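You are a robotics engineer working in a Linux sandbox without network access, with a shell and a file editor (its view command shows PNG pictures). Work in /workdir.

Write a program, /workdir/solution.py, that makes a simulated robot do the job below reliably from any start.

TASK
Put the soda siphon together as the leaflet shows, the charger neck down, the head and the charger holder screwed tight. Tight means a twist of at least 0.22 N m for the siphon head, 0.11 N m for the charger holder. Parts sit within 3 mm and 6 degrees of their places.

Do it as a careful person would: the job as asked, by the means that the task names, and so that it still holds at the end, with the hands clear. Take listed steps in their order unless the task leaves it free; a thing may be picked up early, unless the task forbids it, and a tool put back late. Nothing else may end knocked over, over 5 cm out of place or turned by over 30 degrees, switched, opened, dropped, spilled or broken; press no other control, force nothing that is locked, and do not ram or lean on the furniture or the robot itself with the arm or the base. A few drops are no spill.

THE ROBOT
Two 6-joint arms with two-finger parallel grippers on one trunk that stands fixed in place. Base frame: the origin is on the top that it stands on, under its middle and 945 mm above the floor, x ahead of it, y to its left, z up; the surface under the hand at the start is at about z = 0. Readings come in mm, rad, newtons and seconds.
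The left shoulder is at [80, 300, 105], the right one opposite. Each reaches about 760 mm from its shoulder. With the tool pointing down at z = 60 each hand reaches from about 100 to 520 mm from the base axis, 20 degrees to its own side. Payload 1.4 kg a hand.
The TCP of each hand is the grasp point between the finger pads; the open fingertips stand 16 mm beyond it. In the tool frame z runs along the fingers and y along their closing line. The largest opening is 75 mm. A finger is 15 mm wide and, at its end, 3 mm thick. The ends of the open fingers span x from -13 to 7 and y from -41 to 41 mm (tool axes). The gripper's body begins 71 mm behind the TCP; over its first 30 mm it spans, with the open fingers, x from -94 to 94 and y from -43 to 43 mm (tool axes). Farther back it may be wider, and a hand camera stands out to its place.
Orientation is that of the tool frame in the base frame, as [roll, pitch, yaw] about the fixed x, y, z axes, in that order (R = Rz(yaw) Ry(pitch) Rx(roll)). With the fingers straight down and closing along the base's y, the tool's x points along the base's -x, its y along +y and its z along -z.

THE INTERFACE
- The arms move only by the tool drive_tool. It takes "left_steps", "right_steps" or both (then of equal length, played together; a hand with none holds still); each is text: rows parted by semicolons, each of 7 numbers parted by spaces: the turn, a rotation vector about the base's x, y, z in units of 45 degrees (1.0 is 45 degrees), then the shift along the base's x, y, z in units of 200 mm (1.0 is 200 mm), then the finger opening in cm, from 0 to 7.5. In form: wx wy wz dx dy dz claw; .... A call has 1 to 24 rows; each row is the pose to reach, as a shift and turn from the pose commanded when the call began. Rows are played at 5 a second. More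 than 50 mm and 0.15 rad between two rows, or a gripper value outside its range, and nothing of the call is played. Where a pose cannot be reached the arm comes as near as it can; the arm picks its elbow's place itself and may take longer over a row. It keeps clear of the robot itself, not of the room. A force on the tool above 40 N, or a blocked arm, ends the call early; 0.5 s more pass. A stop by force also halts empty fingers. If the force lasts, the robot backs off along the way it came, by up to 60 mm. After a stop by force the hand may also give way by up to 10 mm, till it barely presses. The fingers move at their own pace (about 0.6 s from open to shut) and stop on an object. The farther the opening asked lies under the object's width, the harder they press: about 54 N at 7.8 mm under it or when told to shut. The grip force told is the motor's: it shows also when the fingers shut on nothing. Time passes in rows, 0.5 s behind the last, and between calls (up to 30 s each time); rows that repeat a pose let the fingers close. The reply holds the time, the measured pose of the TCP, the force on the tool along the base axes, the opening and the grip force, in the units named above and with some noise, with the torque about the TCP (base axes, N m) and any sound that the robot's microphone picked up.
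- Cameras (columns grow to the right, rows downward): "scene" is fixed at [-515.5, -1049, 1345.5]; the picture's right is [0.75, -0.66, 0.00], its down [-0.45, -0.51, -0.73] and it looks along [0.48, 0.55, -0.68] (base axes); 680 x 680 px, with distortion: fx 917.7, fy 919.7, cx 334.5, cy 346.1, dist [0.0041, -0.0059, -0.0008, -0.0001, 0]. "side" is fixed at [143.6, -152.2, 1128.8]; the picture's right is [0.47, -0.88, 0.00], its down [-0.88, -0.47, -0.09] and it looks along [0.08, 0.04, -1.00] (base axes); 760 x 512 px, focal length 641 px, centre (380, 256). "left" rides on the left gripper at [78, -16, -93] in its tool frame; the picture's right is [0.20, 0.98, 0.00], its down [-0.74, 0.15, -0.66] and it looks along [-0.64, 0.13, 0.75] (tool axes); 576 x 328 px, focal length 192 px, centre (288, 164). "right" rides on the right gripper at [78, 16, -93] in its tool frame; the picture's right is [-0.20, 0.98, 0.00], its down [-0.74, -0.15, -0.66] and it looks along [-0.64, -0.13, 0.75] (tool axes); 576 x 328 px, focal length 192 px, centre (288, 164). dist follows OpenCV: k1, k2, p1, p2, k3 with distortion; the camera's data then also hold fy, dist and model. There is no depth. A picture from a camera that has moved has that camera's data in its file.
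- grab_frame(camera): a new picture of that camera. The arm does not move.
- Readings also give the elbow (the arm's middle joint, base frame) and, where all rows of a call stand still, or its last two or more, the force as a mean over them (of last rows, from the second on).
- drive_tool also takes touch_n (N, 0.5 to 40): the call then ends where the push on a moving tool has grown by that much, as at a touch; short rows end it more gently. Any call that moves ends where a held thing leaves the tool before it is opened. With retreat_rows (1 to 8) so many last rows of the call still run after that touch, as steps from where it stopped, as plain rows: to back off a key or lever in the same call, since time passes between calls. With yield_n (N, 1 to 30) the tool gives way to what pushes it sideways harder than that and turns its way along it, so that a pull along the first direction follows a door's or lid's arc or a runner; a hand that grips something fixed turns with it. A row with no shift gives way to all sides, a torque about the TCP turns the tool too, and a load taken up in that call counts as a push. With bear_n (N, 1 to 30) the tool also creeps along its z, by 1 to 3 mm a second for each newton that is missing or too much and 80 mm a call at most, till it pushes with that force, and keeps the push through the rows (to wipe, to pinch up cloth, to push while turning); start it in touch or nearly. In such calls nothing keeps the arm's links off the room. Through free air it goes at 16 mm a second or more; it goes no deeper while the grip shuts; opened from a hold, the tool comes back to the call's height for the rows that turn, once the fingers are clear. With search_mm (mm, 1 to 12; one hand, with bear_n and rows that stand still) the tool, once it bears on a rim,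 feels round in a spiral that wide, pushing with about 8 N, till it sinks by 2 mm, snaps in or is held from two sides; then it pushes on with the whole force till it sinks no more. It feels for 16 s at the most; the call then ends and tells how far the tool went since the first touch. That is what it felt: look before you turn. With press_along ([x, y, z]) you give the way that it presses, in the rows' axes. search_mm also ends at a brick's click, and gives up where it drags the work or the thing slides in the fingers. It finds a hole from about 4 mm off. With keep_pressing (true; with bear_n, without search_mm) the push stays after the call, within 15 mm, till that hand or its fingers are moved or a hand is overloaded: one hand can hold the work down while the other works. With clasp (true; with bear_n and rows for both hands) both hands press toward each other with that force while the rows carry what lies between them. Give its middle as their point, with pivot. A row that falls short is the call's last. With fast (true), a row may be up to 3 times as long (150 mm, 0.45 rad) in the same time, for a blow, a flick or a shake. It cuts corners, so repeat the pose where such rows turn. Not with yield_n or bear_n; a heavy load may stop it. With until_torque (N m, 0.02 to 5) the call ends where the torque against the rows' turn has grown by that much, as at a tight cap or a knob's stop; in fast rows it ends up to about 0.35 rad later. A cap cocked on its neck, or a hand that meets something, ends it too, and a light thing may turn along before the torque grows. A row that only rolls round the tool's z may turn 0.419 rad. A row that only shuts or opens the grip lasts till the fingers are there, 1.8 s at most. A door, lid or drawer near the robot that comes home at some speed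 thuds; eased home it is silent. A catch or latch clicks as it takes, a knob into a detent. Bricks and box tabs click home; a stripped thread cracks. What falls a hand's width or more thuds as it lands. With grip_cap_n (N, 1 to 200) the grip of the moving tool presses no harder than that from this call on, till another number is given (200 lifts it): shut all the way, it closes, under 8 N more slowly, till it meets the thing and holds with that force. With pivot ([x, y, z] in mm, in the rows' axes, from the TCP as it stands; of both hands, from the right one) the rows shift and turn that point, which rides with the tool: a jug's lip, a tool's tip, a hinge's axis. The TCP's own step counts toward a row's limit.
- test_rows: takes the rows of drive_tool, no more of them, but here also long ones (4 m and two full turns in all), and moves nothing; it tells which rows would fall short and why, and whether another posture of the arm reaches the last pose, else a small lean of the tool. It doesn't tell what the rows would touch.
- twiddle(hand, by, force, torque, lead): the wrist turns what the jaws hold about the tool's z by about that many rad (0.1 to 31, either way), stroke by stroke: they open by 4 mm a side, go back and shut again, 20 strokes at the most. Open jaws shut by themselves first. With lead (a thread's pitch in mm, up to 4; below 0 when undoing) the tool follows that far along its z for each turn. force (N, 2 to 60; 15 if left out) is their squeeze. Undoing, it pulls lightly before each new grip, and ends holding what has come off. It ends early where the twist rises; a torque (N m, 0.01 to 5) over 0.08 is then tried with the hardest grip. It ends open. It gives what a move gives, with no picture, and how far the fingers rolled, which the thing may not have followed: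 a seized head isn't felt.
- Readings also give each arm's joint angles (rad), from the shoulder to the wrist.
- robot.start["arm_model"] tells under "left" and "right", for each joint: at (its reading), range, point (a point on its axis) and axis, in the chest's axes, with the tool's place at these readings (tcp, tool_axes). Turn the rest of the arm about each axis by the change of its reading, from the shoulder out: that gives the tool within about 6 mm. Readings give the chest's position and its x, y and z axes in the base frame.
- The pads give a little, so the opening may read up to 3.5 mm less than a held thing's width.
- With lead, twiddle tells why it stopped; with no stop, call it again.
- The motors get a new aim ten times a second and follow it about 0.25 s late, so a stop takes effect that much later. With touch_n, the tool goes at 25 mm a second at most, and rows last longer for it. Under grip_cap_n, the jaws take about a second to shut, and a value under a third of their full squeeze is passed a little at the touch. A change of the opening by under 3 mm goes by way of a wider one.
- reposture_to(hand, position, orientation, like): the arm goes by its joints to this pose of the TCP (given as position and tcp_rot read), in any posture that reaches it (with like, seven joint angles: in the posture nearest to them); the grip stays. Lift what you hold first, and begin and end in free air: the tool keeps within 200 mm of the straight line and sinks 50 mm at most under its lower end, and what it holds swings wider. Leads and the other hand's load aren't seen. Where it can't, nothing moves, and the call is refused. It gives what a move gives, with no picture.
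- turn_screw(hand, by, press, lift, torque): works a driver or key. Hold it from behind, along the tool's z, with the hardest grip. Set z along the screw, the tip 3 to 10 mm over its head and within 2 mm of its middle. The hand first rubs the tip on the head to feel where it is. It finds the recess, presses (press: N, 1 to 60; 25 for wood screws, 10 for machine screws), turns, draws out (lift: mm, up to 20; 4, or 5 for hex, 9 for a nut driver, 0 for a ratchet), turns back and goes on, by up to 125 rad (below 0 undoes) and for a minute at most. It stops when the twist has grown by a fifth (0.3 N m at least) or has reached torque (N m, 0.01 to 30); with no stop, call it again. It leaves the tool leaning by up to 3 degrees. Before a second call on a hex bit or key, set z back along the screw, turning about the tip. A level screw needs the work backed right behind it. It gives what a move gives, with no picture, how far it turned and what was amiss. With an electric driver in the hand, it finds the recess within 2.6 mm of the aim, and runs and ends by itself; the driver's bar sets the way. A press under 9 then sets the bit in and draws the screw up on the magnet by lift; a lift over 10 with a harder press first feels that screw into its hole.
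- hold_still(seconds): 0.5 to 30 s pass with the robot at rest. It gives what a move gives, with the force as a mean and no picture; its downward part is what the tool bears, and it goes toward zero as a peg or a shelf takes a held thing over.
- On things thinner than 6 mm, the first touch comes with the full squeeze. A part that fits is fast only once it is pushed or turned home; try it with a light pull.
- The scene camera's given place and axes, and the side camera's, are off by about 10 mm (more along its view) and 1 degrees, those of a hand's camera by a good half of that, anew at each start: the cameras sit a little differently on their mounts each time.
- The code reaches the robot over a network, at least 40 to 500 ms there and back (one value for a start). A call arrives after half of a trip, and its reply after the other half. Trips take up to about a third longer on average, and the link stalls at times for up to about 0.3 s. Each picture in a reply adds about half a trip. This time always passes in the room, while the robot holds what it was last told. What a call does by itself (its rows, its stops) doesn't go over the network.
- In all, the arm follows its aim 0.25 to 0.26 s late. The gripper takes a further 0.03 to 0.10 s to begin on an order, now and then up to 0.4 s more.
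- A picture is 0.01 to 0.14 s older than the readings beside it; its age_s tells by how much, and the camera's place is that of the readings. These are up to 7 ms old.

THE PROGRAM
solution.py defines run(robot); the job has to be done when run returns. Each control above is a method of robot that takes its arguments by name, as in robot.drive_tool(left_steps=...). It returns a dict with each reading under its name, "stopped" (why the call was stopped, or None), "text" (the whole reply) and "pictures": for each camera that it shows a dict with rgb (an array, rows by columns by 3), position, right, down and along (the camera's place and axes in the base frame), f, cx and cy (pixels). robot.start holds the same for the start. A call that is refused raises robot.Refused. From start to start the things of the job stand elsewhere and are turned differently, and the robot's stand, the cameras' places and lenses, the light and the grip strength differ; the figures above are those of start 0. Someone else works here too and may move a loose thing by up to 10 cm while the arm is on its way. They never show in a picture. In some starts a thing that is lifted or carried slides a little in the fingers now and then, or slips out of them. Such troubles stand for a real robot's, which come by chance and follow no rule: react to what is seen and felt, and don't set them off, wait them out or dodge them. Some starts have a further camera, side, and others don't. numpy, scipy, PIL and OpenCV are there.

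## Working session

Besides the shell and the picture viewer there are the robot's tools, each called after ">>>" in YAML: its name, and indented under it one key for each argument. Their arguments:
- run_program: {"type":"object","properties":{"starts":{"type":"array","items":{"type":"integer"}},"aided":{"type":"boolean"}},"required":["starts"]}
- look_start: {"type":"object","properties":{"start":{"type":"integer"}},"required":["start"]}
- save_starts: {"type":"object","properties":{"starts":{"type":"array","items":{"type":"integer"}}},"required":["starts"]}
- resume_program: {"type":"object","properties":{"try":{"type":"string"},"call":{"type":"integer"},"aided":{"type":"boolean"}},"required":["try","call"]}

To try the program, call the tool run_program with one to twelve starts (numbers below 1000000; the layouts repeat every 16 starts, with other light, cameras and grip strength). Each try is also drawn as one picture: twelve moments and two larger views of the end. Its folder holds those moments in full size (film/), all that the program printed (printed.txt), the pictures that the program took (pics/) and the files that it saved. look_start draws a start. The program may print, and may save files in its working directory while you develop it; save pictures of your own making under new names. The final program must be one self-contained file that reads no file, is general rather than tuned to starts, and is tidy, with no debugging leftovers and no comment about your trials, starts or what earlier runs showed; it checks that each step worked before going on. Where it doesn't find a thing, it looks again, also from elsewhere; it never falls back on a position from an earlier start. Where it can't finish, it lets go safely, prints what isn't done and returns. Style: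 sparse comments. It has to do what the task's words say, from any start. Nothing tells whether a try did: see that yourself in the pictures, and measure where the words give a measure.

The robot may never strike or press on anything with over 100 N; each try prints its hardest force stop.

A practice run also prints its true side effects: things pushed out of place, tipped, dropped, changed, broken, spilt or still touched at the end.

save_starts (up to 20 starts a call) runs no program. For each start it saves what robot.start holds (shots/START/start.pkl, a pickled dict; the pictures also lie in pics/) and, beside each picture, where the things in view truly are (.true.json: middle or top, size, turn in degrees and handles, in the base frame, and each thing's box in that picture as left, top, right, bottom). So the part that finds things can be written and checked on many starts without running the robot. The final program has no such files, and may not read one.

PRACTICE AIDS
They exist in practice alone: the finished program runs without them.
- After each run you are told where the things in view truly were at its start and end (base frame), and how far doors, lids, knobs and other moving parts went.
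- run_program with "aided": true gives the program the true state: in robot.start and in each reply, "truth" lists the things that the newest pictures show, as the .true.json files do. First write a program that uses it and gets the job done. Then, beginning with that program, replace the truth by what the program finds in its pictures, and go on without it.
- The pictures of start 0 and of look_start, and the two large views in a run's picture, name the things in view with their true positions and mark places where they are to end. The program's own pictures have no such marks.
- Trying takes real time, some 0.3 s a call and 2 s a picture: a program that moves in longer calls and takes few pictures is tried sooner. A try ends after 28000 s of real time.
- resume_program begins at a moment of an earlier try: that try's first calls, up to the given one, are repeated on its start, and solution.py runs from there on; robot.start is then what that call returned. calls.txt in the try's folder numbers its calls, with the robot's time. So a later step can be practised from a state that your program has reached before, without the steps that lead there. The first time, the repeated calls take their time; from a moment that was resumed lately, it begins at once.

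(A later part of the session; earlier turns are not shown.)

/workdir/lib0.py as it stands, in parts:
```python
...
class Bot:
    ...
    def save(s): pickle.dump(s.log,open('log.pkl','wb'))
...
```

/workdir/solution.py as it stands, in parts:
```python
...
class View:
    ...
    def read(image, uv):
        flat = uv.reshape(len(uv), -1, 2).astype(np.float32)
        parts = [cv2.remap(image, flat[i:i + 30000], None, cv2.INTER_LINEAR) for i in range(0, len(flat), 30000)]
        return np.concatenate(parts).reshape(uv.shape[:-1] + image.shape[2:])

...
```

```bash
cd /workdir; cat src/g_job.py; 
```

```text
# ---------------------------------------------------------------- the siphon

@dataclass
class Thread:
    """Pitch, the twist aimed at, and where and how far off upright (degrees) the fingers turn the cap."""
    pitch: float
    twist: float
    z: float
    tilts: tuple
    force: float


@dataclass
class Fit:
    """Heights of a part's lower end over the bottle's foot: at the mouth, on the way in, put in, and when home.

    From below `guided` it slides home by itself."""
    mouth: float
    stages: tuple
    rest: float
    home: float
    thread: Thread = None
    guided: float = 0


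FITS = {
    'measuring sleeve': Fit(180, (170, 143), 130.3, 130.3, guided=153),
    'riser tube': Fit(189.3, (179, 140, 90, 42), 29, 29, guided=70),
    'siphon head': Fit(199, (186, 179, 172), 178, 172, Thread(2.0, 0.44, 63, (45, 55, 65), 40)),
    'charger': Fit(235.5, (225,), 217.5, 217.5),
    'charger holder': Fit(282, (270, 242, 234, 227), 230.8, 226.3, Thread(1.5, 0.36, 48, (50, 60, 70), 30))}
STEADYING = grips(BOTTLE, 40, (114, 90, 4), (122, 90, 4), (124, 95, 4))
LONGEST_STROKE, WIND_UP, FIRM_TWIST = 125 * DEG, 0.03 / DEG, 0.22

Arc = namedtuple('Arc', 'merit tilt start end')
Station = namedtuple('Station', 'merit arm grip R')


def stacked(heights):
    """Outline and hull of the bottle with these parts on it. The charger leans loosely, so it is in the hull only."""
    shape = hull = BOTTLE
    for part, z in heights.items():
        shape, hull = shape if part.shape is CHARGER else shape.topped(part.shape, z), hull.topped(part.hull, z)
    return dict(shape=shape, hull=hull)


class Job(Handler):
    def __init__(self, robot):
        super().__init__(robot)
        self.fitted, self.to_do = {}, list(self.parts[1:])

    def stack(self, part, z):
        if z is None:
            self.fitted.pop(part, None)
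        else:
            self.fitted[part], part.p, part.lost = z, None, False
        vars(self.bottle).update(stacked(self.fitted))

    # Where to work

    def seatings(self, part, keys=None, gone=()):
        fit = FITS[part.name]
        depth = fit.mouth - fit.stages[-1]
        keys = keys or [(arm, grip) for arm, grip in self.ways_to_hold(part) if grip.final]
        touching = [self.bottle, part, *gone] + [self.charger] * (part is self.holder)
        return self.stances(keys, self.bottle.at(fit.stages[-1]), self.bottle.axis, [depth / 2, depth + 25], touching)

    def arc(self, arm, part, gone=()):
        """The best slant and the azimuths between which a hand can turn a cap."""
        fit, best = FITS[part.name], Arc(-1, 0, 0, 0)
        p, opening = self.bottle.at(fit.home + fit.thread.z + 3), Grip.on(part.shape, 0, fit.thread.z, 0).opening
        azimuths = span(np.pi, 4 * DEG) + bearing(p - ARM_BASE * [1, arm.side, 1])
        for tilt in np.array(fit.thread.tilts) * DEG:
            R = slanted(level(azimuths), tilt)
            q, room = arm.solve(np.array([p + 0 * way_out(R), p + 55 * way_out(R)]), R)
            ok = (room[0] > 0.08) & (room[1] > 0.02)
            ok[ok] = self.gaps(arm, q[:, ok], opening, touching=[self.bottle, part, *gone]).min((0, 2)) > 15
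            for a, b in np.flatnonzero(np.diff(np.r_[0, ok, 0])).reshape(-1, 2):
                middle, swept = (azimuths[a] + azimuths[b - 1]) / 2, min(azimuths[b - 1] - azimuths[a], LONGEST_STROKE)
                merit = (swept - 30 * DEG) / (75 * DEG) - 0.2 * abs(tilt - 55 * DEG)
                best = max(best, Arc(merit, tilt, middle + swept / 2, middle - swept / 2))
        return best

    def station(self, part, gone=()):
        """The best way for one hand to steady the bottle while the other turns a cap."""
        best = Station(-1, None, None, None)
        for arm in self.arms:
            for grip in STEADYING:
                merit, R = self.stance(arm, grip, self.bottle.p, UP, [], [self.bottle, part, *gone])
                if merit - grip.cost > max(best.merit, 0):
                    with arm.supposed_at(arm.reaching(*onto(grip, self.bottle.p, UP, R))):
                        merit = min(merit - grip.cost, self.arc(self.other(arm), part, gone).merit)
                    best = max(best, Station(merit, arm, grip, R), key=lambda station: station.merit)
        return best

    def transfer_merit(self, part, gone):
        """How well the bottle's place suits bringing a part onto it."""
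        puts = self.seatings(part, gone=gone)
        if part.lost or top_merit(puts) <= 0:
            return top_merit(puts)
        takes = self.takes(part, gone)
        merit = max(best_move(takes, puts).merit, GOOD + 0.05 if part.shown == WHOLE else 0.3)
        with suppose(self.bottle, p=None):
            in_the_way = top_merit(takes) < GOOD and top_merit(self.takes(part, gone)) > max(top_merit(takes), 0) + 0.1
        return min(merit, top_merit(puts), top_merit(takes) if in_the_way else merit)

    def workability(self, foot, enough):
        """How well the steps still to do would go with the bottle there."""
        merit, heights = 2, dict(self.fitted)
        for i, part in enumerate(self.to_do):
            gone = self.to_do[:i]
            with suppose(self.bottle, p=foot, axis=UP, **stacked(heights)):
                if FITS[part.name].thread:
                    merit = min(merit, self.station(part, gone).merit)
                if part not in self.fitted and merit > enough:
                    merit = min(merit, self.transfer_merit(part, gone))
            if merit <= enough:
                break
            heights[part] = FITS[part.name].home
        return merit

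    def place_bottle(self):
        """Stand the bottle where both hands can work on it, unless they can where it is; tells whether it was moved."""
        bottle = self.bottle
        best = (self.workability(bottle.p, 0) if bottle.axis[2] > 0.9 else -1) + 0.15, None, None
        if best[0] > (0.35 if self.fitted else GOOD + 0.15):
            return False
        takes = self.takes(bottle)
        keys = [key for key in takes if takes[key].merit > 0]
        spots = grid(np.arange(210, 420, 25.0), span(175, 25), [0])
        spots = spots[np.argsort(norm(spots - [335, 0, 0]) + 0.35 * norm(spots - bottle.p))]
        for tried, (foot, _, _) in enumerate(self.free_rests(bottle, spots)):
            puts = self.stances(keys, foot, UP, [35], [bottle])
            merit = max(best_move(takes, puts).merit, GOOD - 0.1)
            if merit > best[0]:
                best = max(best, (min(merit, self.workability(foot, best[0])), foot), key=lambda b: b[0])
            if best[0] > 1 - 0.008 * tried:
                break
        if best[1] is not None:
            arm = self.fetch(bottle, self.stances(self.ways_to_hold(bottle), best[1], UP, [35], [bottle]))
            self.put_down(arm, best[1], UP)
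            self.park(arm)
        return best[1] is not None

    # Putting a part in

    def over(self, arm, height):
        """The tool pose that has the held part on the bottle's axis; the holder first seeks the charger's top."""
        p = self.bottle.at(height)
        if arm.part is self.holder:
            p = p + across(self.charger.at(CHARGER.height) - p, UP) * np.clip((height - 250) / 40, 0, 0.6)
        return onto(arm.part, p, self.bottle.axis, arm.pose()[1])

    def height(self, part):
        return (part.at(0) - self.bottle.p) @ self.bottle.axis

    def expect(self, part, z):
        part.p, part.axis, part.shown = self.bottle.at(z), self.bottle.axis, WHOLE
        if part is self.charger:
            self.belief.reset(part, 3, 6 * DEG, 10)
        else:
            self.belief.reset(part, np.array([2, 2, 5]), 2 * DEG, part.shape.height)

    def watch(self, arm):
        """Both hands look at the held part and at what it goes onto; returns what neither sees."""
        part, bottle = arm.part, self.bottle
        self.unsettle(part, 0.3, 0.3 * DEG)
        self.unsettle(bottle, 0.3, 0)
        things = [bottle, part] + [self.charger] * bool(part is self.holder and self.height(part) > 275)
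        seen = self.look(arm, part, bottle) + self.look(self.other(arm), *things)
        return [thing for thing in things if thing not in seen]

    def post(self, arm, earlier):
        """Send the free hand to look across the direction in which the held part's place is least sure."""
        part, fit, helper = arm.part, FITS[arm.part.name], self.other(arm)
        unsure = np.r_[np.linalg.eigh(self.belief.spread(part, self.bottle, part.at(0))[:2, :2])[1][:, 1], 0]
        p, R = self.over(arm, fit.stages[-1])
        swept = np.vstack([arm.q, arm.reaching(np.array([p, (p + arm.pose()[0]) / 2, p + 50 * way_out(R)]), R)])
        X, (foot, axis) = self.bottle.at(fit.mouth + 5), part.pose()
        with arm.supposed_at(swept), suppose(part, arm=None, p=foot, axis=axis):
            q = self.viewpoint(helper, X, [190, 220, 260], [5, 15, 30],
                               lambda ray: ray[:, 2] - 4 * (ray @ unsure) ** 2 + unlike(ray, earlier), self.bottle)
        self.travel(helper, q, FULL_OPEN)
        earlier.append(helper.gaze(X))

    def centre(self, arm, height):
        """Line the held part up with the bottle at that height; tells how far off it may still be."""
        part = arm.part
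        for _ in range(4):
            self.settle(arm, *self.over(arm, height), about=part.at(0))
            self.watch(arm)
            p, R = self.over(arm, height)
            foot, axis = part.pose()
            if norm(across(p + R @ part.p - foot, UP)) < 0.7 and norm(axis - self.bottle.axis) < 1.5 * DEG:
                break
        return np.sqrt(np.linalg.eigvalsh(self.belief.spread(part, self.bottle, part.at(0))[:2, :2])[1])

    def lower(self, arm):
        """Lower the held part stage by stage, lifting it off a rim that it catches on; tells whether it went in."""
        part, fit = arm.part, FITS[arm.part.name]
        for height in fit.stages:
            for attempt in range(3):
                if attempt:
                    self.centre(arm, self.height(part) + 4)
                self.glide(arm, *self.over(arm, height), step=8, about=part.at(0))
                if self.height(part) < fit.guided:
                    return True
                self.watch(arm)
                if self.height(part) < max(height + 4, fit.rest + 3):
                    break
            else:
                return False
        return True

    def insert(self, arm):
        part, fit, rays = arm.part, FITS[arm.part.name], []
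        held = self.held(arm)
        merit, R = self.seatings(part, [(arm, held)])[arm, held]
        if merit <= 0:
            self.setbacks[arm, arm.grip] += 1
            raise Trouble(f'the {part.name} has turned in the hand')
        self.travel(arm, arm.reaching(*onto(part, self.bottle.at(fit.mouth + 25), self.bottle.axis, R)))
        if part is self.holder:
            self.expect(self.charger, self.fitted[self.charger])
        self.unsettle(part, 2, 3 * DEG)
        self.look(arm, part, self.bottle)
        blind = 0
        for attempt in range(6):
            self.post(arm, rays)
            if unseen := self.watch(arm):
                blind += 1
                if blind == 3:
                    self.bottle.lost = self.bottle in unseen
                    raise Trouble(f'the {unseen[0].name} is not seen where it should be')
            elif (self.centre(arm, fit.mouth + 5) < 1.2 or attempt) and self.lower(arm):
                self.let_go(arm)
                return
            if self.height(part) < fit.mouth + 2:
                self.nudge(arm, (fit.mouth + 6 - self.height(part)) * UP, step=10)
        raise Trouble(f'the {part.name} does not go in')

    def seated(self, part, z, posted=None, votes=1):
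        """Whether views agree that a part sits on the bottle at height z. If it sits amiss, its pose is kept."""
        self.stack(part, None)
        X, rays, sightings = self.bottle.at((z + part.shape.height + 130) / 2), [], []
        while abs(votes) < 2 and len(rays) < 6:
            self.expect(part, z)
            arm = posted or self.arms[len(rays) % 2]
            if posted:
                self.look(self.other(arm), self.bottle, part)
            else:
                self.park(self.other(arm))
                q = self.viewpoint(arm, X, [200, 230, 260], [15, 25, 35],
                                   lambda ray: 2 * ray[:, 2] + unlike(ray, rays), part, self.bottle)
                self.travel(arm, q, FULL_OPEN)
            posted = None
            rays.append(arm.gaze(X))
            seen = self.look(arm, self.bottle, part)
            off, lean = self.height(part) - z, norm(part.axis - self.bottle.axis)
            aside = norm(across(part.at(max(FITS[part.name].stages[0] - z, 0)) - self.bottle.p, self.bottle.axis))
            good = len(seen) == 2 and abs(off) < 3 and aside < 5.5 and lean < (20 if part is self.charger else 5) * DEG
            votes += 1 if good else -1
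            if part in seen and off > -3:
                sightings.append(part.pose())
        if votes > 0:
            self.stack(part, z)
        else:
            part.lost = len(sightings) < max(2, len(rays) - 1)
            part.p, part.axis = np.mean(sightings or [part.pose()], 0)
        return votes > 0

    def check_top(self):
        """Make sure that the last part put in loosely is still there; if not, it has to be put in again."""
        for part, z in list(self.fitted.items())[-1:]:
            if not FITS[part.name].thread and not self.seated(part, z):
                self.to_do.insert(0, part)
                raise Trouble(f'the {part.name} has come off')

    def fit(self, part, again):
        rest = FITS[part.name].rest
        if again and (part.p is None or self.on_bottle(part)) and self.seated(part, rest, votes=0):
            return
        self.park(*self.arms)
        if part.lost:
            self.locate(part)
        if (self.place_bottle() or again) and not self.on_bottle(part):
            self.check_top()
            self.park(*self.arms)
        arm = self.fetch(part, self.seatings(part))
        self.insert(arm)
        if not self.seated(part, rest, self.other(arm)):
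            raise Trouble(f'the {part.name} does not sit right')

    # Screwing a cap on

    def ring(self, arm, part, arc, azimuths, press=0):
        p = self.bottle.at(self.fitted[part] + FITS[part.name].thread.z)
        return arm.reaching(p - np.multiply.outer(press, UP), slanted(level(np.array(azimuths)), arc.tilt))

    def stroke(self, arm, part, arc, angle, force):
        """Shut the jaws on the cap at the arc's start and turn it."""
        t = np.linspace(0, 1, int(angle / (7 * DEG)) + 2)
        q = self.ring(arm, part, arc, arc.start - angle * t, t * angle / (60 * DEG))
        self.play(arm, np.vstack([q[:1], q[:1], q]), openings=[arm.grip.opening] + [0] * (len(q) + 1), grip_cap_n=force)
        if arm.width < arm.grip.width - 5:
            raise Trouble(f'the fingers have slipped off the {part.name}')

    def swing_back(self, arm, part, arc, angle):
        """Open the jaws, go back by the angle turned, and look again."""
        fit = FITS[part.name]
        self.stack(part, max(self.fitted[part] - angle / (2 * np.pi) * fit.thread.pitch, fit.home))
        q = self.ring(arm, part, arc, np.linspace(arc.start - angle, arc.start, int(angle / (16 * DEG)) + 2))
        path = np.vstack([arm.aim, q[1:], q[-1:]])
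        self.play(arm, path, openings=[arm.grip.opening] * len(path), fast=True)
        self.belief.loosen(self.bottle, np.array([0.7, 0.7, 0]), 0.2 * DEG, 115)
        self.look(arm, self.bottle)

    def snug(self, arm, part, arc):
        """Turn on in small steps, with the hardest grip, until both arms feel the twist."""
        aim, steady, swept, strain = FITS[part.name].thread.twist, self.other(arm), 0, 0
        while swept < 7 * np.pi:
            self.stroke(arm, part, arc, 0, 200)
            angle, step = 0, 8 * DEG
            while angle + step <= arc.start - arc.end:
                azimuths = arc.start - angle - step * np.array([0.5, 1, 1, 1])
                self.play(arm, self.ring(arm, part, arc, azimuths, 1), keep=1)
                angle, twist = angle + step, (arm.torque[2] - steady.torque[2]) / 2
                strain += step * max(twist - FIRM_TWIST, 0)
                if twist > aim or strain > 2.5 * DEG:
                    return
                step = np.clip((aim - twist) / WIND_UP, 3 * DEG, (10 if swept + angle < np.pi / 2 else 16) * DEG)
            swept += angle
            self.swing_back(arm, part, arc, angle)
        raise Trouble(f'the {part.name} does not get tight')

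    def tighten(self, part):
        fit = FITS[part.name]
        self.charger.p = None if self.charger in self.fitted else self.charger.p
        self.park(*self.arms)
        self.place_bottle()
        merit, steady, grip, R = self.station(part)
        if merit <= 0:
            raise Trouble(f'the hands find no room to screw the {part.name} on')
        self.approach(steady, self.bottle, grip, R)
        self.shut(steady, self.bottle)
        self.belief.loosen(self.bottle, np.array([1.5, 1.5, 0]), 0.3 * DEG, 115)
        self.look(steady, self.bottle)
        arm = self.other(steady)
        arc = self.arc(arm, part)
        if arc.merit <= 0:
            raise Trouble(f'the {arm.name} hand has no room to turn the {part.name}')
        grip = Grip.on(self.bottle.shape, fit.thread.force, self.fitted[part] + fit.thread.z, arc.tilt / DEG)
        self.approach(arm, self.bottle, grip, slanted(level(arc.start), arc.tilt))
        while (free := (self.fitted[part] - fit.home) / fit.thread.pitch * 2 * np.pi - 20 * DEG) > 5 * DEG:
            angle = free / np.ceil(free / (arc.start - arc.end))
            self.stroke(arm, part, arc, angle, grip.force)
            self.swing_back(arm, part, arc, angle)
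        self.snug(arm, part, arc)
        self.withdraw(arm)
        self.withdraw(steady)
        self.belief.loosen(self.bottle, np.array([3, 3, 0]), 0.3 * DEG)
        if not self.seated(part, fit.home):
            if not part.lost and self.height(part) < fit.rest + 3:
                self.stack(part, np.clip(self.height(part) - 1, fit.home, fit.rest))
            raise Trouble(f'the {part.name} is not screwed home')

    # The whole job

    def mount(self, part, again):
        if self.leaflet.p is None:
            self.survey()
        self.empty_hands()
        if self.bottle.lost:
            self.locate(self.bottle)
        if part not in self.fitted:
            self.fit(part, again)
        if FITS[part.name].thread:
            self.tighten(part)

    def clear_away(self):
        for _ in range(3):
            with suppress(Trouble):
                return self.empty_hands()
        for arm in self.arms:
            with suppress(Trouble):
                if arm.part:
                    self.let_go(arm)
                self.park(arm)

    def assemble(self):
        troubles = {part: Counter() for part in self.to_do}
        while self.to_do:
            part, met = self.to_do[0], troubles[self.to_do[0]]
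            if met.total() >= 16 or max(met.values(), default=0) >= 6:
                print(f'Not done: {", ".join(part.name for part in self.to_do)}.')
                break
            try:
                self.mount(part, bool(met))
                print(f'The {self.to_do.pop(0).name} is in place.')
            except Trouble as trouble:
                met[str(trouble)] += 1
                print(f'Working on the {part.name}: {trouble}.')
        self.clear_away()


def run(robot):
    Job(robot).assemble()
```

```bash
cd /workdir; cat src/[a-z]_*.py > solution.py; awk 'length>120{print FILENAME": "FNR}' solution.py; python3 -m pyflakes solution.py 2>&1 | head; python3 - <<'E'
import ast,re
s=open('solution.py').read()
t=ast.parse(s)
names=set()
for n in ast.walk(t):
    if isinstance(n,(ast.FunctionDef,ast.ClassDef)): names.add(n.name)
for n in t.body:
    if isinstance(n,ast.Assign):
        for x in ast.walk(n.targets[0]):
            if isinstance(x,ast.Name): names.add(x.id)
    if isinstance(n,(ast.Import,ast.ImportFrom)):
        for a in n.names: names.add(a.asname or a.name)
print([n for n in names if len(re.findall(r'\b'+n+r'\b',s))<2])
print('open(' in s, 'truth' in s, len(s.splitlines()))
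E
diff <(cat src_020/[a-z]_*.py) solution.py; cp solution.py final_030.py; cp -r src src_030; ls runs | tail -20; df -h /workdir | tail -1
```

```text
python3.13: No module named pyflakes
['run']
False False 2077
863c863
<         """Like `see`, but the part may have slid a little."""
---
>         """Like `see`, but the part may have slid a little. A held one that is mostly hidden is not sought farther."""
865a866,867
>         if part.arm and len(view.visible(*view.edge_points(part.shape, *part.pose()))[0]) < 30:
>             return False
1683c1685,1687
<     """Heights of a part's lower end over the bottle's foot: at the mouth, on the way in, put in, and when home."""
---
>     """Heights of a part's lower end over the bottle's foot: at the mouth, on the way in, put in, and when home.
> 
>     From below `guided` it slides home by itself."""
1688a1693
>     guided: float = 0
1692,1693c1697,1698
<     'measuring sleeve': Fit(180, (170, 143), 130.3, 130.3),
<     'riser tube': Fit(189.3, (179, 140, 90, 42), 29, 29),
---
>     'measuring sleeve': Fit(180, (170, 143), 130.3, 130.3, guided=153),
>     'riser tube': Fit(189.3, (179, 140, 90, 42), 29, 29, guided=70),
1851,1853c1856,1858
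<     def centre(self, arm):
<         """Line the held part up just over the mouth; tells how far off it may still be."""
<         part, height = arm.part, FITS[arm.part.name].mouth + 5
---
>     def centre(self, arm, height):
>         """Line the held part up with the bottle at that height; tells how far off it may still be."""
>         part = arm.part
1864c1869
<         """Lower the held part stage by stage; tells whether it went in."""
---
>         """Lower the held part stage by stage, lifting it off a rim that it catches on; tells whether it went in."""
1867c1872,1874
<             for _ in range(2):
---
>             for attempt in range(3):
>                 if attempt:
>                     self.centre(arm, self.height(part) + 4)
1868a1876,1877
>                 if self.height(part) < fit.guided:
>                     return True
1896c1905
<             elif (self.centre(arm) < 1.2 or attempt) and self.lower(arm):
---
>             elif (self.centre(arm, fit.mouth + 5) < 1.2 or attempt) and self.lower(arm):
029_start211
029_start213
029_start214
029_start216
029_start217
029_start219
029_start223
029_start230
029_start234
029_start236
029_start237
m0_1
m10_1
m12_1
m13_1
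m14_1
m1_1
m5_1
m8_1
m9_1
/dev/vda        252G  6.0G   76G   8% /
```

>>> run_program:
  starts: [238,239,240,241,242,243,244,245,246,247,248,249]
  aided: false

```text
start 238: the program ran to its end; ended at 765 s after 507 calls; force stops 0; side effects: none; picture: runs/030_start238/film.png
truly, at the start (base frame, mm): siphon bottle middle [433.0, 202.0, 90.0], turned -71.0 degrees; measuring sleeve middle [228.0, 205.0, 30.0], turned -43.0 degrees; riser tube middle [289.0, 384.0, 91.0], turned -80.0 degrees; gas charger middle [298.0, 335.0, 68.0], turned -80.0 degrees; siphon head middle [219.0, -81.0, 32.0], turned -22.0 degrees; charger holder middle [330.0, 206.0, 33.0], turned 120.0 degrees; parts block middle [289.0, 384.0, 26.0], turned -80.0 degrees; leaflet middle [515.0, -86.0, 133.0], turned -91.0 degrees; round tray middle [270.0, -550.0, 12.0], turned -90.0 degrees; napkin caddy middle [725.0, 515.0, -59.0], turned -90.0 degrees
truly, at the end (base frame, mm): siphon bottle middle [344.0, 4.0, 90.0], turned -99.0 degrees; measuring sleeve middle [344.0, 3.0, 159.0], turned -95.0 degrees; riser tube middle [345.0, 3.0, 114.0], turned -148.0 degrees; gas charger middle [344.0, 4.0, 249.0], turned -144.0 degrees; siphon head middle [341.0, 5.0, 203.0], turned -21.0 degrees; charger holder middle [344.0, 4.0, 257.0], turned 60.0 degrees; parts block middle [289.0, 384.0, 26.0], turned -80.0 degrees; round tray middle [270.0, -550.0, 12.0], turned -90.0 degrees; leaflet middle [515.0, -86.0, 133.0], turned -91.0 degrees
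The measuring sleeve is in place.
The riser tube is in place.
The siphon head is in place.
The charger is in place.
The charger holder is in place.

start 239: the program ran to its end; ended at 730 s after 596 calls; force stops 0; side effects: none; picture: runs/030_start239/film.png
truly, at the start (base frame, mm): siphon bottle middle [222.0, 10.0, 90.0], turned -1.0 degrees; measuring sleeve middle [460.0, 42.0, 30.0], turned -35.0 degrees; riser tube middle [246.0, 167.0, 91.0], turned -88.0 degrees; gas charger middle [248.0, 117.0, 68.0], turned -88.0 degrees; siphon head middle [183.0, -190.0, 32.0], turned -41.0 degrees; charger holder middle [309.0, -3.0, 33.0], turned 121.0 degrees; leaflet middle [517.0, -338.0, 133.0], turned -89.0 degrees; parts block middle [246.0, 167.0, 26.0], turned -88.0 degrees; napkin caddy middle [725.0, 315.0, -59.0], turned -90.0 degrees; short straw middle [706.0, 475.0, -52.0], turned -75.0 degrees; short straw middle [713.0, 491.0, -51.0], turned -62.0 degrees; short straw middle [724.0, 476.0, -51.0], turned -82.0 degrees; short straw middle [710.0, 500.0, -51.0], turned -52.0 degrees; short straw middle [732.0, 476.0, -50.0], turned -51.0 degrees; short straw middle [726.0, 519.0, -53.0], turned -68.0 degrees
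truly, at the end (base frame, mm): siphon bottle middle [231.0, 13.0, 90.0], turned -16.0 degrees; measuring sleeve middle [231.0, 13.0, 159.0], turned -78.0 degrees; riser tube middle [231.0, 13.0, 114.0], turned -131.0 degrees; gas charger middle [231.0, 13.0, 249.0], turned -98.0 degrees; siphon head middle [229.0, 16.0, 203.0], turned -60.0 degrees; charger holder middle [231.0, 13.0, 257.0], turned 144.0 degrees; leaflet middle [517.0, -338.0, 133.0], turned -89.0 degrees; parts block middle [246.0, 167.0, 26.0], turned -88.0 degrees
The measuring sleeve is in place.
The riser tube is in place.
The siphon head is in place.
The charger is in place.
Working on the charger holder: the charger holder is not where it was.
The charger holder is in place.

start 240: the program ran to its end; ended at 816 s after 456 calls; force stops 0; side effects: none; picture: runs/030_start240/film.png
truly, at the start (base frame, mm): siphon bottle middle [287.0, -187.0, 90.0], turned 32.0 degrees; measuring sleeve middle [199.0, 26.0, 31.0], turned -115.0 degrees; riser tube middle [249.0, 29.0, 91.0], turned -118.0 degrees; gas charger middle [226.0, -15.0, 68.0], turned -118.0 degrees; siphon head middle [394.0, 27.0, 32.0], turned 107.0 degrees; charger holder middle [141.0, -56.0, 33.0], turned 86.0 degrees; leaflet middle [558.0, -302.0, 133.0], turned -91.0 degrees; parts block middle [249.0, 29.0, 26.0], turned -118.0 degrees; napkin caddy middle [725.0, 315.0, -59.0], turned -90.0 degrees; short straw middle [706.0, 475.0, -52.0], turned -75.0 degrees; short straw middle [708.0, 483.0, -53.0], turned -73.0 degrees; short straw middle [724.0, 476.0, -51.0], turned -82.0 degrees
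truly, at the end (base frame, mm): siphon bottle middle [343.0, -71.0, 90.0], turned 38.0 degrees; measuring sleeve middle [343.0, -71.0, 159.0], turned -148.0 degrees; riser tube middle [344.0, -70.0, 114.0], turned -141.0 degrees; gas charger middle [343.0, -71.0, 249.0], turned -141.0 degrees; siphon head middle [344.0, -74.0, 203.0], turned 99.0 degrees; charger holder middle [343.0, -71.0, 257.0], turned 10.0 degrees; leaflet middle [558.0, -302.0, 133.0], turned -91.0 degrees; parts block middle [249.0, 29.0, 26.0], turned -118.0 degrees
The measuring sleeve is in place.
The riser tube is in place.
The siphon head is in place.
The charger is in place.
The charger holder is in place.

start 241: the program ran to its end; ended at 791 s after 510 calls; force stops 0; side effects: none; picture: runs/030_start241/film.png
truly, at the start (base frame, mm): siphon bottle middle [6.0, 130.0, 90.0], turned -87.0 degrees; measuring sleeve middle [309.0, -39.0, 30.0], turned -86.0 degrees; riser tube middle [203.0, 228.0, 91.0], turned -63.0 degrees; gas charger middle [226.0, 184.0, 68.0], turned -63.0 degrees; siphon head middle [133.0, 32.0, 32.0], turned 121.0 degrees; charger holder middle [271.0, -132.0, 33.0], turned 146.0 degrees; leaflet middle [444.0, -222.0, 133.0], turned -89.0 degrees; parts block middle [203.0, 228.0, 26.0], turned -63.0 degrees; napkin caddy middle [625.0, 415.0, -59.0], turned -90.0 degrees; round tray middle [170.0, -650.0, 12.0], turned -90.0 degrees; glass jar middle [763.0, 393.0, 10.0], turned -70.0 degrees
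truly, at the end (base frame, mm): siphon bottle middle [327.0, 78.0, 90.0], turned -170.0 degrees; measuring sleeve middle [328.0, 78.0, 159.0], turned -131.0 degrees; riser tube middle [328.0, 78.0, 114.0], turned -97.0 degrees; gas charger middle [327.0, 78.0, 249.0], turned -90.0 degrees; siphon head middle [329.0, 75.0, 203.0], turned 128.0 degrees; charger holder middle [327.0, 78.0, 257.0], turned 167.0 degrees; leaflet middle [444.0, -222.0, 133.0], turned -89.0 degrees; parts block middle [203.0, 228.0, 26.0], turned -63.0 degrees
The measuring sleeve is in place.
The riser tube is in place.
The siphon head is in place.
Working on the charger: the charger slipped out of the left hand.
The charger is in place.
The charger holder is in place.

start 242: the program ran to its end; ended at 627 s after 426 calls; force stops 0; side effects: none; picture: runs/030_start242/film.png
truly, at the start (base frame, mm): siphon bottle middle [238.0, -36.0, 90.0], turned -53.0 degrees; measuring sleeve middle [291.0, 232.0, 30.0], turned 17.0 degrees; riser tube middle [209.0, 149.0, 91.0], turned -77.0 degrees; gas charger middle [221.0, 101.0, 68.0], turned -77.0 degrees; siphon head middle [376.0, -100.0, 32.0], turned 8.0 degrees; charger holder middle [299.0, -319.0, 33.0], turned 35.0 degrees; leaflet middle [550.0, -340.0, 133.0], turned -89.0 degrees; parts block middle [209.0, 149.0, 26.0], turned -77.0 degrees; napkin caddy middle [725.0, 315.0, -59.0], turned -90.0 degrees
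truly, at the end (base frame, mm): siphon bottle middle [239.0, -40.0, 90.0], turned -57.0 degrees; measuring sleeve middle [239.0, -41.0, 159.0], turned 1.0 degrees; riser tube middle [239.0, -41.0, 114.0], turned -110.0 degrees; gas charger middle [239.0, -40.0, 249.0], turned -92.0 degrees; siphon head middle [236.0, -41.0, 203.0], turned 13.0 degrees; charger holder middle [239.0, -40.0, 257.0], turned 56.0 degrees; parts block middle [209.0, 149.0, 26.0], turned -77.0 degrees; leaflet middle [550.0, -340.0, 133.0], turned -89.0 degrees
The measuring sleeve is in place.
The riser tube is in place.
The siphon head is in place.
The charger is in place.
The charger holder is in place.

start 243: the program ran to its end; ended at 709 s after 438 calls; force stops 0; side effects: none; picture: runs/030_start243/film.png
truly, at the start (base frame, mm): siphon bottle middle [293.0, -20.0, 90.0], turned -53.0 degrees; measuring sleeve middle [106.0, -37.0, 30.0], turned -32.0 degrees; riser tube middle [259.0, 168.0, 91.0], turned -70.0 degrees; gas charger middle [276.0, 121.0, 68.0], turned -70.0 degrees; siphon head middle [256.0, -189.0, 32.0], turned 67.0 degrees; charger holder middle [256.0, -316.0, 33.0], turned 59.0 degrees; leaflet middle [479.0, -330.0, 133.0], turned -84.0 degrees; parts block middle [259.0, 168.0, 26.0], turned -70.0 degrees; napkin caddy middle [675.0, 315.0, -59.0], turned -90.0 degrees; straw caddy middle [690.0, 530.0, -70.0], turned -90.0 degrees; glass jar middle [813.0, 293.0, 10.0], turned -70.0 degrees
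truly, at the end (base frame, mm): siphon bottle middle [294.0, -21.0, 90.0], turned -53.0 degrees; measuring sleeve middle [294.0, -22.0, 159.0], turned -113.0 degrees; riser tube middle [294.0, -22.0, 114.0], turned -92.0 degrees; gas charger middle [294.0, -22.0, 249.0], turned -85.0 degrees; siphon head middle [294.0, -25.0, 203.0], turned 92.0 degrees; charger holder middle [294.0, -21.0, 257.0], turned 153.0 degrees; leaflet middle [479.0, -330.0, 133.0], turned -84.0 degrees; parts block middle [259.0, 168.0, 26.0], turned -70.0 degrees
The measuring sleeve is in place.
The riser tube is in place.
The siphon head is in place.
The charger is in place.
The charger holder is in place.

start 244: the program ran to its end; ended at 659 s after 473 calls; force stops 0; side effects: none; picture: runs/030_start244/film.png
truly, at the start (base frame, mm): siphon bottle middle [244.0, -1.0, 90.0], turned -156.0 degrees; measuring sleeve middle [313.0, 121.0, 30.0], turned 167.0 degrees; riser tube middle [422.0, 216.0, 91.0], turned -86.0 degrees; gas charger middle [424.0, 168.0, 68.0], turned -86.0 degrees; siphon head middle [361.0, -64.0, 32.0], turned -113.0 degrees; charger holder middle [270.0, -137.0, 33.0], turned 24.0 degrees; parts block middle [420.0, 218.0, 26.0], turned -86.0 degrees; leaflet middle [530.0, -171.0, 133.0], turned -88.0 degrees; round tray middle [270.0, -650.0, 12.0], turned -90.0 degrees; napkin caddy middle [725.0, 415.0, -59.0], turned -90.0 degrees
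truly, at the end (base frame, mm): siphon bottle middle [242.0, 0.0, 90.0], turned -164.0 degrees; measuring sleeve middle [242.0, 0.0, 159.0], turned 136.0 degrees; riser tube middle [241.0, -1.0, 114.0], turned -142.0 degrees; gas charger middle [242.0, 0.0, 249.0], turned -125.0 degrees; siphon head middle [245.0, 2.0, 203.0], turned -158.0 degrees; charger holder middle [242.0, 0.0, 257.0], turned 81.0 degrees; parts block middle [420.0, 218.0, 26.0], turned -86.0 degrees; leaflet middle [530.0, -171.0, 133.0], turned -88.0 degrees; round tray middle [270.0, -650.0, 12.0], turned -90.0 degrees
The measuring sleeve is in place.
The riser tube is in place.
The siphon head is in place.
The charger is in place.
The charger holder is in place.

start 245: the program ran to its end; ended at 741 s after 495 calls; force stops 0; side effects: none; picture: runs/030_start245/film.png
truly, at the start (base frame, mm): siphon bottle middle [164.0, -60.0, 90.0], turned 83.0 degrees; measuring sleeve middle [92.0, 107.0, 30.0], turned 114.0 degrees; riser tube middle [327.0, 188.0, 91.0], turned -59.0 degrees; gas charger middle [353.0, 146.0, 68.0], turned -59.0 degrees; siphon head middle [65.0, -164.0, 32.0], turned 27.0 degrees; charger holder middle [215.0, -265.0, 33.0], turned 168.0 degrees; leaflet middle [446.0, -255.0, 133.0], turned -77.0 degrees; parts block middle [327.0, 188.0, 26.0], turned -59.0 degrees; napkin caddy middle [675.0, 315.0, -59.0], turned -90.0 degrees; short straw middle [656.0, 475.0, -52.0], turned -75.0 degrees; short straw middle [658.0, 483.0, -53.0], turned -73.0 degrees; short straw middle [663.0, 491.0, -51.0], turned -62.0 degrees; short straw middle [660.0, 500.0, -51.0], turned -52.0 degrees; straw caddy middle [690.0, 530.0, -70.0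], turned -90.0 degrees; glass jar middle [813.0, 293.0, 10.0], turned -70.0 degrees
truly, at the end (base frame, mm): siphon bottle middle [287.0, 33.0, 90.0], turned 98.0 degrees; measuring sleeve middle [288.0, 34.0, 159.0], turned 101.0 degrees; riser tube middle [287.0, 34.0, 114.0], turned -98.0 degrees; gas charger middle [287.0, 33.0, 249.0], turned -81.0 degrees; siphon head middle [286.0, 30.0, 203.0], turned 66.0 degrees; charger holder middle [287.0, 33.0, 257.0], turned -170.0 degrees; leaflet middle [446.0, -255.0, 133.0], turned -77.0 degrees; parts block middle [327.0, 188.0, 26.0], turned -59.0 degrees
The measuring sleeve is in place.
The riser tube is in place.
The siphon head is in place.
The charger is in place.
The charger holder is in place.

start 246: the program ran to its end; ended at 834 s after 537 calls; force stops 0; side effects: none; picture: runs/030_start246/film.png
truly, at the start (base frame, mm): siphon bottle middle [302.0, -42.0, 90.0], turned -67.0 degrees; measuring sleeve middle [180.0, -35.0, 30.0], turned 97.0 degrees; riser tube middle [171.0, 149.0, 91.0], turned -80.0 degrees; gas charger middle [179.0, 100.0, 68.0], turned -80.0 degrees; siphon head middle [127.0, -171.0, 32.0], turned -93.0 degrees; charger holder middle [266.0, -225.0, 33.0], turned 151.0 degrees; leaflet middle [479.0, -286.0, 133.0], turned -87.0 degrees; parts block middle [171.0, 149.0, 26.0], turned -80.0 degrees; napkin caddy middle [675.0, 365.0, -59.0], turned -90.0 degrees; short straw middle [674.0, 526.0, -51.0], turned -82.0 degrees; short straw middle [663.0, 541.0, -51.0], turned -62.0 degrees; bar spoon middle [803.0, 352.0, -9.0], turned 59.0 degrees; bar spoon middle [800.0, 345.0, -10.0], turned 89.0 degrees; round tray middle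 [220.0, -700.0, 12.0], turned -90.0 degrees; bar spoon middle [810.0, 353.0, -8.0], turned 42.0 degrees; glass jar middle [813.0, 343.0, 10.0], turned -70.0 degrees
truly, at the end (base frame, mm): siphon bottle middle [302.0, -43.0, 90.0], turned -68.0 degrees; measuring sleeve middle [301.0, -43.0, 159.0], turned 79.0 degrees; riser tube middle [301.0, -42.0, 114.0], turned -118.0 degrees; gas charger middle [302.0, -42.0, 249.0], turned -120.0 degrees; siphon head middle [300.0, -40.0, 203.0], turned -61.0 degrees; charger holder middle [302.0, -43.0, 257.0], turned 137.0 degrees; leaflet middle [479.0, -286.0, 133.0], turned -87.0 degrees; parts block middle [171.0, 149.0, 26.0], turned -80.0 degrees
Working on the measuring sleeve: the measuring sleeve is not where it was.
The measuring sleeve is in place.
The riser tube is in place.
Working on the siphon head: the siphon head slipped out of the left hand.
The siphon head is in place.
The charger is in place.
The charger holder is in place.

start 247: the program ran to its end; ended at 633 s after 436 calls; force stops 0; side effects: none; picture: runs/030_start247/film.png
truly, at the start (base frame, mm): siphon bottle middle [359.0, -106.0, 90.0], turned 162.0 degrees; measuring sleeve middle [308.0, 19.0, 30.0], turned 73.0 degrees; riser tube middle [399.0, 188.0, 91.0], turned -66.0 degrees; gas charger middle [419.0, 142.0, 68.0], turned -66.0 degrees; siphon head middle [378.0, -259.0, 32.0], turned 95.0 degrees; charger holder middle [309.0, -218.0, 33.0], turned 124.0 degrees; parts block middle [399.0, 188.0, 26.0], turned -66.0 degrees; leaflet middle [553.0, -214.0, 133.0], turned -88.0 degrees; napkin caddy middle [725.0, 365.0, -59.0], turned -90.0 degrees; short straw middle [713.0, 541.0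, -51.0], turned -62.0 degrees; short straw middle [710.0, 550.0, -51.0], turned -52.0 degrees; round tray middle [270.0, -700.0, 12.0], turned -90.0 degrees
truly, at the end (base frame, mm): siphon bottle middle [359.0, -106.0, 90.0], turned 160.0 degrees; measuring sleeve middle [359.0, -105.0, 159.0], turned 54.0 degrees; riser tube middle [359.0, -105.0, 114.0], turned -105.0 degrees; gas charger middle [359.0, -106.0, 249.0], turned -111.0 degrees; siphon head middle [360.0, -109.0, 203.0], turned 112.0 degrees; charger holder middle [359.0, -106.0, 257.0], turned 102.0 degrees; parts block middle [399.0, 188.0, 26.0], turned -66.0 degrees; leaflet middle [553.0, -214.0, 133.0], turned -88.0 degrees
The measuring sleeve is in place.
The riser tube is in place.
The siphon head is in place.
The charger is in place.
The charger holder is in place.

start 248: the program ran to its end; ended at 1053 s after 716 calls; force stops 0; side effects: none; picture: runs/030_start248/film.png
truly, at the start (base frame, mm): siphon bottle middle [284.0, -38.0, 90.0], turned -19.0 degrees; measuring sleeve middle [236.0, 350.0, 30.0], turned 17.0 degrees; riser tube middle [222.0, 219.0, 91.0], turned -63.0 degrees; gas charger middle [255.0, 181.0, 68.0], turned -52.0 degrees; siphon head middle [255.0, -250.0, 32.0], turned -77.0 degrees; charger holder middle [349.0, -160.0, 33.0], turned 104.0 degrees; leaflet middle [543.0, -256.0, 133.0], turned -89.0 degrees; parts block middle [224.0, 220.0, 26.0], turned -52.0 degrees; round tray middle [270.0, -700.0, 12.0], turned -90.0 degrees
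truly, at the end (base frame, mm): siphon bottle middle [280.0, -34.0, 90.0], turned -29.0 degrees; measuring sleeve middle [279.0, -34.0, 159.0], turned 123.0 degrees; riser tube middle [278.0, -34.0, 114.0], turned -106.0 degrees; gas charger middle [279.0, -34.0, 249.0], turned -93.0 degrees; siphon head middle [277.0, -32.0, 203.0], turned -49.0 degrees; charger holder middle [280.0, -34.0, 257.0], turned 145.0 degrees; parts block middle [224.0, 220.0, 26.0], turned -52.0 degrees; leaflet middle [543.0, -256.0, 133.0], turned -89.0 degrees
Working on the measuring sleeve: the measuring sleeve slipped out of the left hand.
Working on the measuring sleeve: the measuring sleeve slipped out of the right hand.
Working on the measuring sleeve: the measuring sleeve slipped out of the right hand.
Working on the measuring sleeve: the measuring sleeve slipped out of the right hand.
The measuring sleeve is in place.
The riser tube is in place.
The siphon head is in place.
The charger is in place.
The charger holder is in place.

start 249: the program ran to its end; ended at 863 s after 494 calls; force stops 0; side effects: none; picture: runs/030_start249/film.png
truly, at the start (base frame, mm): siphon bottle middle [317.0, 21.0, 90.0], turned 40.0 degrees; measuring sleeve middle [143.0, 109.0, 30.0], turned -176.0 degrees; riser tube middle [339.0, 183.0, 91.0], turned -119.0 degrees; gas charger middle [314.0, 140.0, 68.0], turned -119.0 degrees; siphon head middle [132.0, -58.0, 32.0], turned 104.0 degrees; charger holder middle [349.0, -144.0, 33.0], turned 3.0 degrees; parts block middle [339.0, 183.0, 26.0], turned -119.0 degrees; leaflet middle [541.0, -218.0, 133.0], turned -89.0 degrees; round tray middle [270.0, -650.0, 12.0], turned -90.0 degrees; napkin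 caddy middle [725.0, 415.0, -59.0], turned -90.0 degrees
truly, at the end (base frame, mm): siphon bottle middle [318.0, 21.0, 90.0], turned 36.0 degrees; measuring sleeve middle [318.0, 21.0, 159.0], turned 173.0 degrees; riser tube middle [317.0, 22.0, 114.0], turned -146.0 degrees; gas charger middle [318.0, 20.0, 249.0], turned -136.0 degrees; siphon head middle [320.0, 19.0, 203.0], turned 148.0 degrees; charger holder middle [318.0, 21.0, 257.0], turned 37.0 degrees; parts block middle [339.0, 183.0, 26.0], turned -119.0 degrees; leaflet middle [541.0, -218.0, 133.0], turned -89.0 degrees; round tray middle [270.0, -650.0, 12.0], turned -90.0 degrees
The measuring sleeve is in place.
The riser tube is in place.
The siphon head is in place.
The charger is in place.
The charger holder is in place.
```

```bash
cd /workdir; ls runs/030_start248; cat tw2.py; head -c 1500 runs/030_start248/calls.txt; echo; tail -n 30 runs/030_start248/calls.txt | cut -c1-260
```

```text
calls.txt
film
film.png
pics
printed.txt
solution.py
import sys,re,glob
for d in sorted(glob.glob(f'runs/{sys.argv[1]}_*')):
    on=False; res=[]
    for l in open(d+'/dev.txt'):
        if '>> snug' in l: on=True; out=[]; name=l.split()[5]
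        elif on and ('>>' in l or 'TROUBLE' in l): on=False; res.append(f'{name} '+' '.join('%.2f'%x for x in out[max(0,out.index(max(out))-2):out.index(max(out))+1]))
        elif on and 'drive' in l:
            m=re.search(r' w(\d+) .*Tz (\S+) (\S+) g (\S+)',l); out.append((float(m[2])-float(m[3]))/2)
    print(d[5:],' | '.join(res))
1 1.6 s drive_tool
2 3.2 s drive_tool
3 6.8 s drive_tool
4 10.2 s drive_tool
5 10.4 s grab_frame
6 13.8 s drive_tool
7 16.3 s drive_tool
8 16.5 s grab_frame
9 19.4 s drive_tool
10 19.7 s grab_frame
11 23.6 s drive_tool
12 26.6 s drive_tool
13 26.8 s grab_frame
14 29.7 s drive_tool
15 29.9 s grab_frame
16 33.4 s drive_tool
17 33.6 s grab_frame
18 37.1 s drive_tool
19 39.9 s drive_tool
20 40.1 s grab_frame
21 43.4 s drive_tool
22 45.9 s drive_tool
23 46.1 s grab_frame
24 49.3 s drive_tool
25 49.5 s grab_frame
26 53.3 s drive_tool
27 56.4 s drive_tool
28 56.6 s grab_frame
29 59.5 s drive_tool
30 59.8 s grab_frame
31 63.2 s drive_tool
32 63.4 s grab_frame
33 67.0 s drive_tool
34 69.8 s drive_tool
35 78.4 s drive_tool
36 78.6 s grab_frame
37 80.9 s drive_tool
38 81.2 s grab_frame
39 82.7 s drive_tool
40 82.9 s grab_frame
41 86.2 s drive_tool
42 86.5 s grab_frame
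43 88.4 s drive_tool
44 88.6 s grab_frame
45 91.7 s drive_tool
46 92.6 s drive_tool
47 94.2 s drive_tool
48 95.5 s drive_tool
49 97.2 s drive_tool
50 100.2 s drive_tool
51 102.7 s drive_tool
52 103.0 s grab_frame
53 107.7 s drive_tool
54 107.9 s grab_frame
55 111.5 s drive_tool
56 115.8 s drive_tool
57 116.1 s grab_frame
58 118.2 s drive_tool
59 118.4 s grab_frame
60 119.9 s drive_tool
61 120.2 s grab_frame
62 121.2 s drive_tool
63 122.2 s drive_tool
64 124.5 s drive_tool
65 124.7 s grab_frame
66 126.6 s drive_tool
67 126.8 s grab_frame
68 129.9 s drive_tool
69 132.7 s drive_tool
70 133.0 s grab_frame
71 134.7 s drive_tool
687 989.9 s drive_tool
688 990.1 s grab_frame
689 996.1 s drive_tool
690 998.8 s drive_tool
691 999.0 s grab_frame
692 1005.0 s drive_tool
693 1007.7 s drive_tool
694 1008.0 s grab_frame
695 1013.9 s drive_tool
696 1016.7 s drive_tool
697 1016.9 s grab_frame
698 1023.4 s drive_tool
699 1026.2 s drive_tool
700 1026.4 s grab_frame
701 1028.9 s drive_tool
702 1030.5 s drive_tool
703 1032.0 s drive_tool
704 1033.5 s drive_tool
705 1035.1 s drive_tool
706 1036.4 s drive_tool
707 1037.8 s drive_tool
708 1039.1 s drive_tool
709 1040.0 s drive_tool
710 1041.3 s drive_tool
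711 1042.7 s drive_tool
712 1045.5 s drive_tool
713 1048.0 s drive_tool
714 1049.8 s drive_tool
715 1050.0 s grab_frame
716 1053.4 s drive_tool
```

View /workdir/runs/030_start248/film.png

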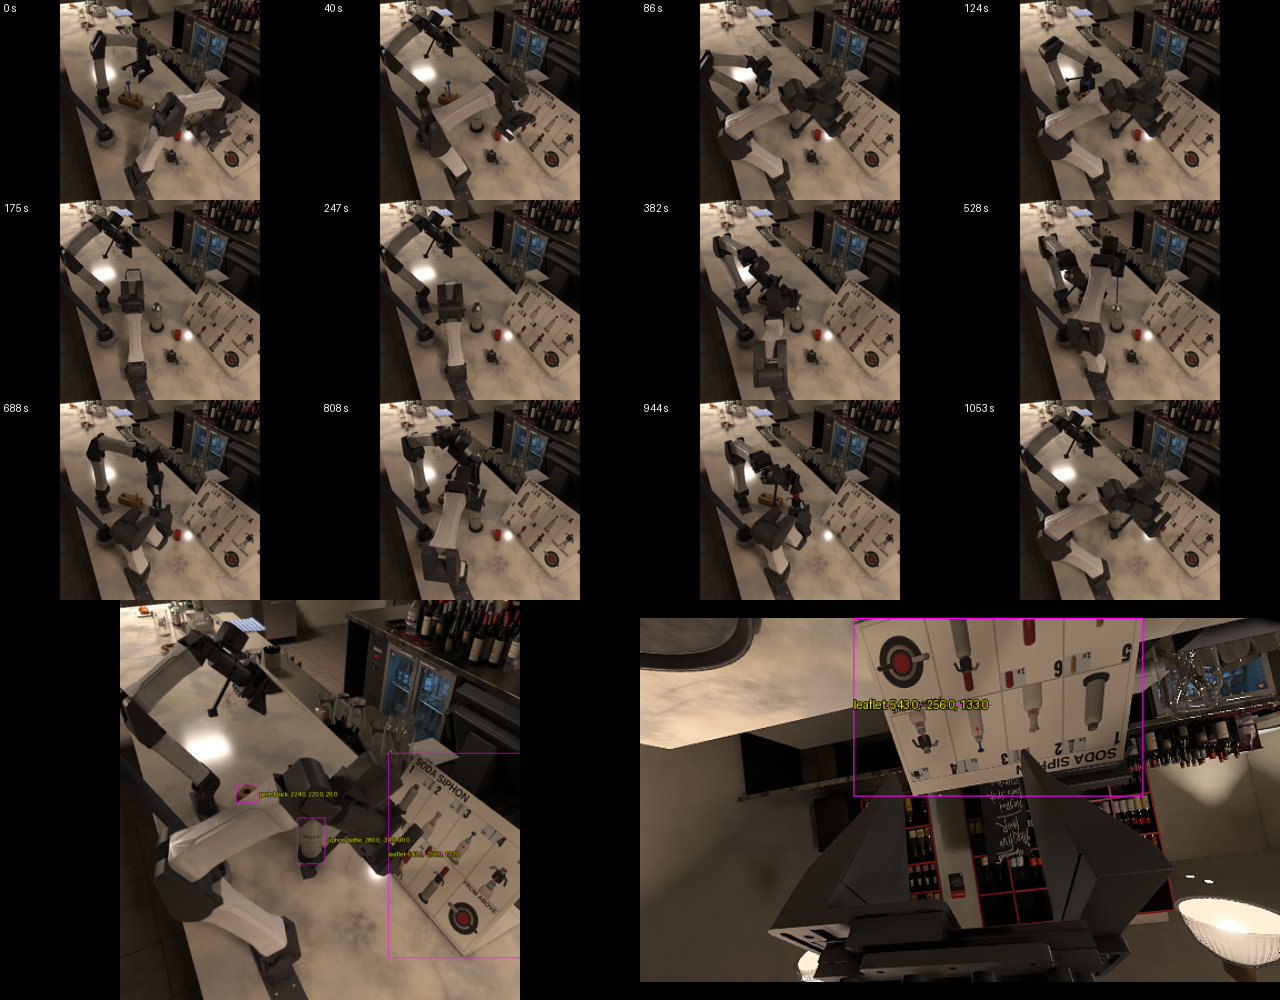

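```bash
cd /workdir; python3 - <<'E'
import glob
from PIL import Image, ImageDraw
ims=[]
for d in sorted(glob.glob('runs/030_start*')):
    f=sorted(glob.glob(d+'/pics/*.png'),key=lambda s:int(s.split('/')[-1].split('_')[0]))[-1]
    im=Image.open(f).convert('RGB').crop((168,10,408,290)).resize((360,420),Image.LANCZOS)
    ImageDraw.Draw(im).text((4,4),d[-3:]+' '+f.split('/')[-1],fill=(255,255,0)); ims.append(im)
S=Image.new('RGB',(360*4,420*3))
for i,im in enumerate(ims): S.paste(im,(360*(i%4),420*(i//4)))
S.save('v/end030.png')
E
ls runs/030_start248/pics | tail -4; cat runs/030_start248/printed.txt; cat runs/030_start248/pics/$(ls runs/030_start248/pics | grep json | tail -1) | head -c 900
```

```text
756_left.json
756_left.png
772_left.json
772_left.png
Working on the measuring sleeve: the measuring sleeve slipped out of the left hand.
Working on the measuring sleeve: the measuring sleeve slipped out of the right hand.
Working on the measuring sleeve: the measuring sleeve slipped out of the right hand.
Working on the measuring sleeve: the measuring sleeve slipped out of the right hand.
The measuring sleeve is in place.
The riser tube is in place.
The siphon head is in place.
The charger is in place.
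The charger holder is in place.
{"position": [111.5, 36.0, 267.7], "right": [0.2624, 0.9562, -0.1296], "down": [-0.0052, 0.1358, 0.9908], "along": [0.9649, -0.2593, 0.0405], "f": 192.4, "cx": 288.0, "cy": 164.0, "age_s": 0.035}
```

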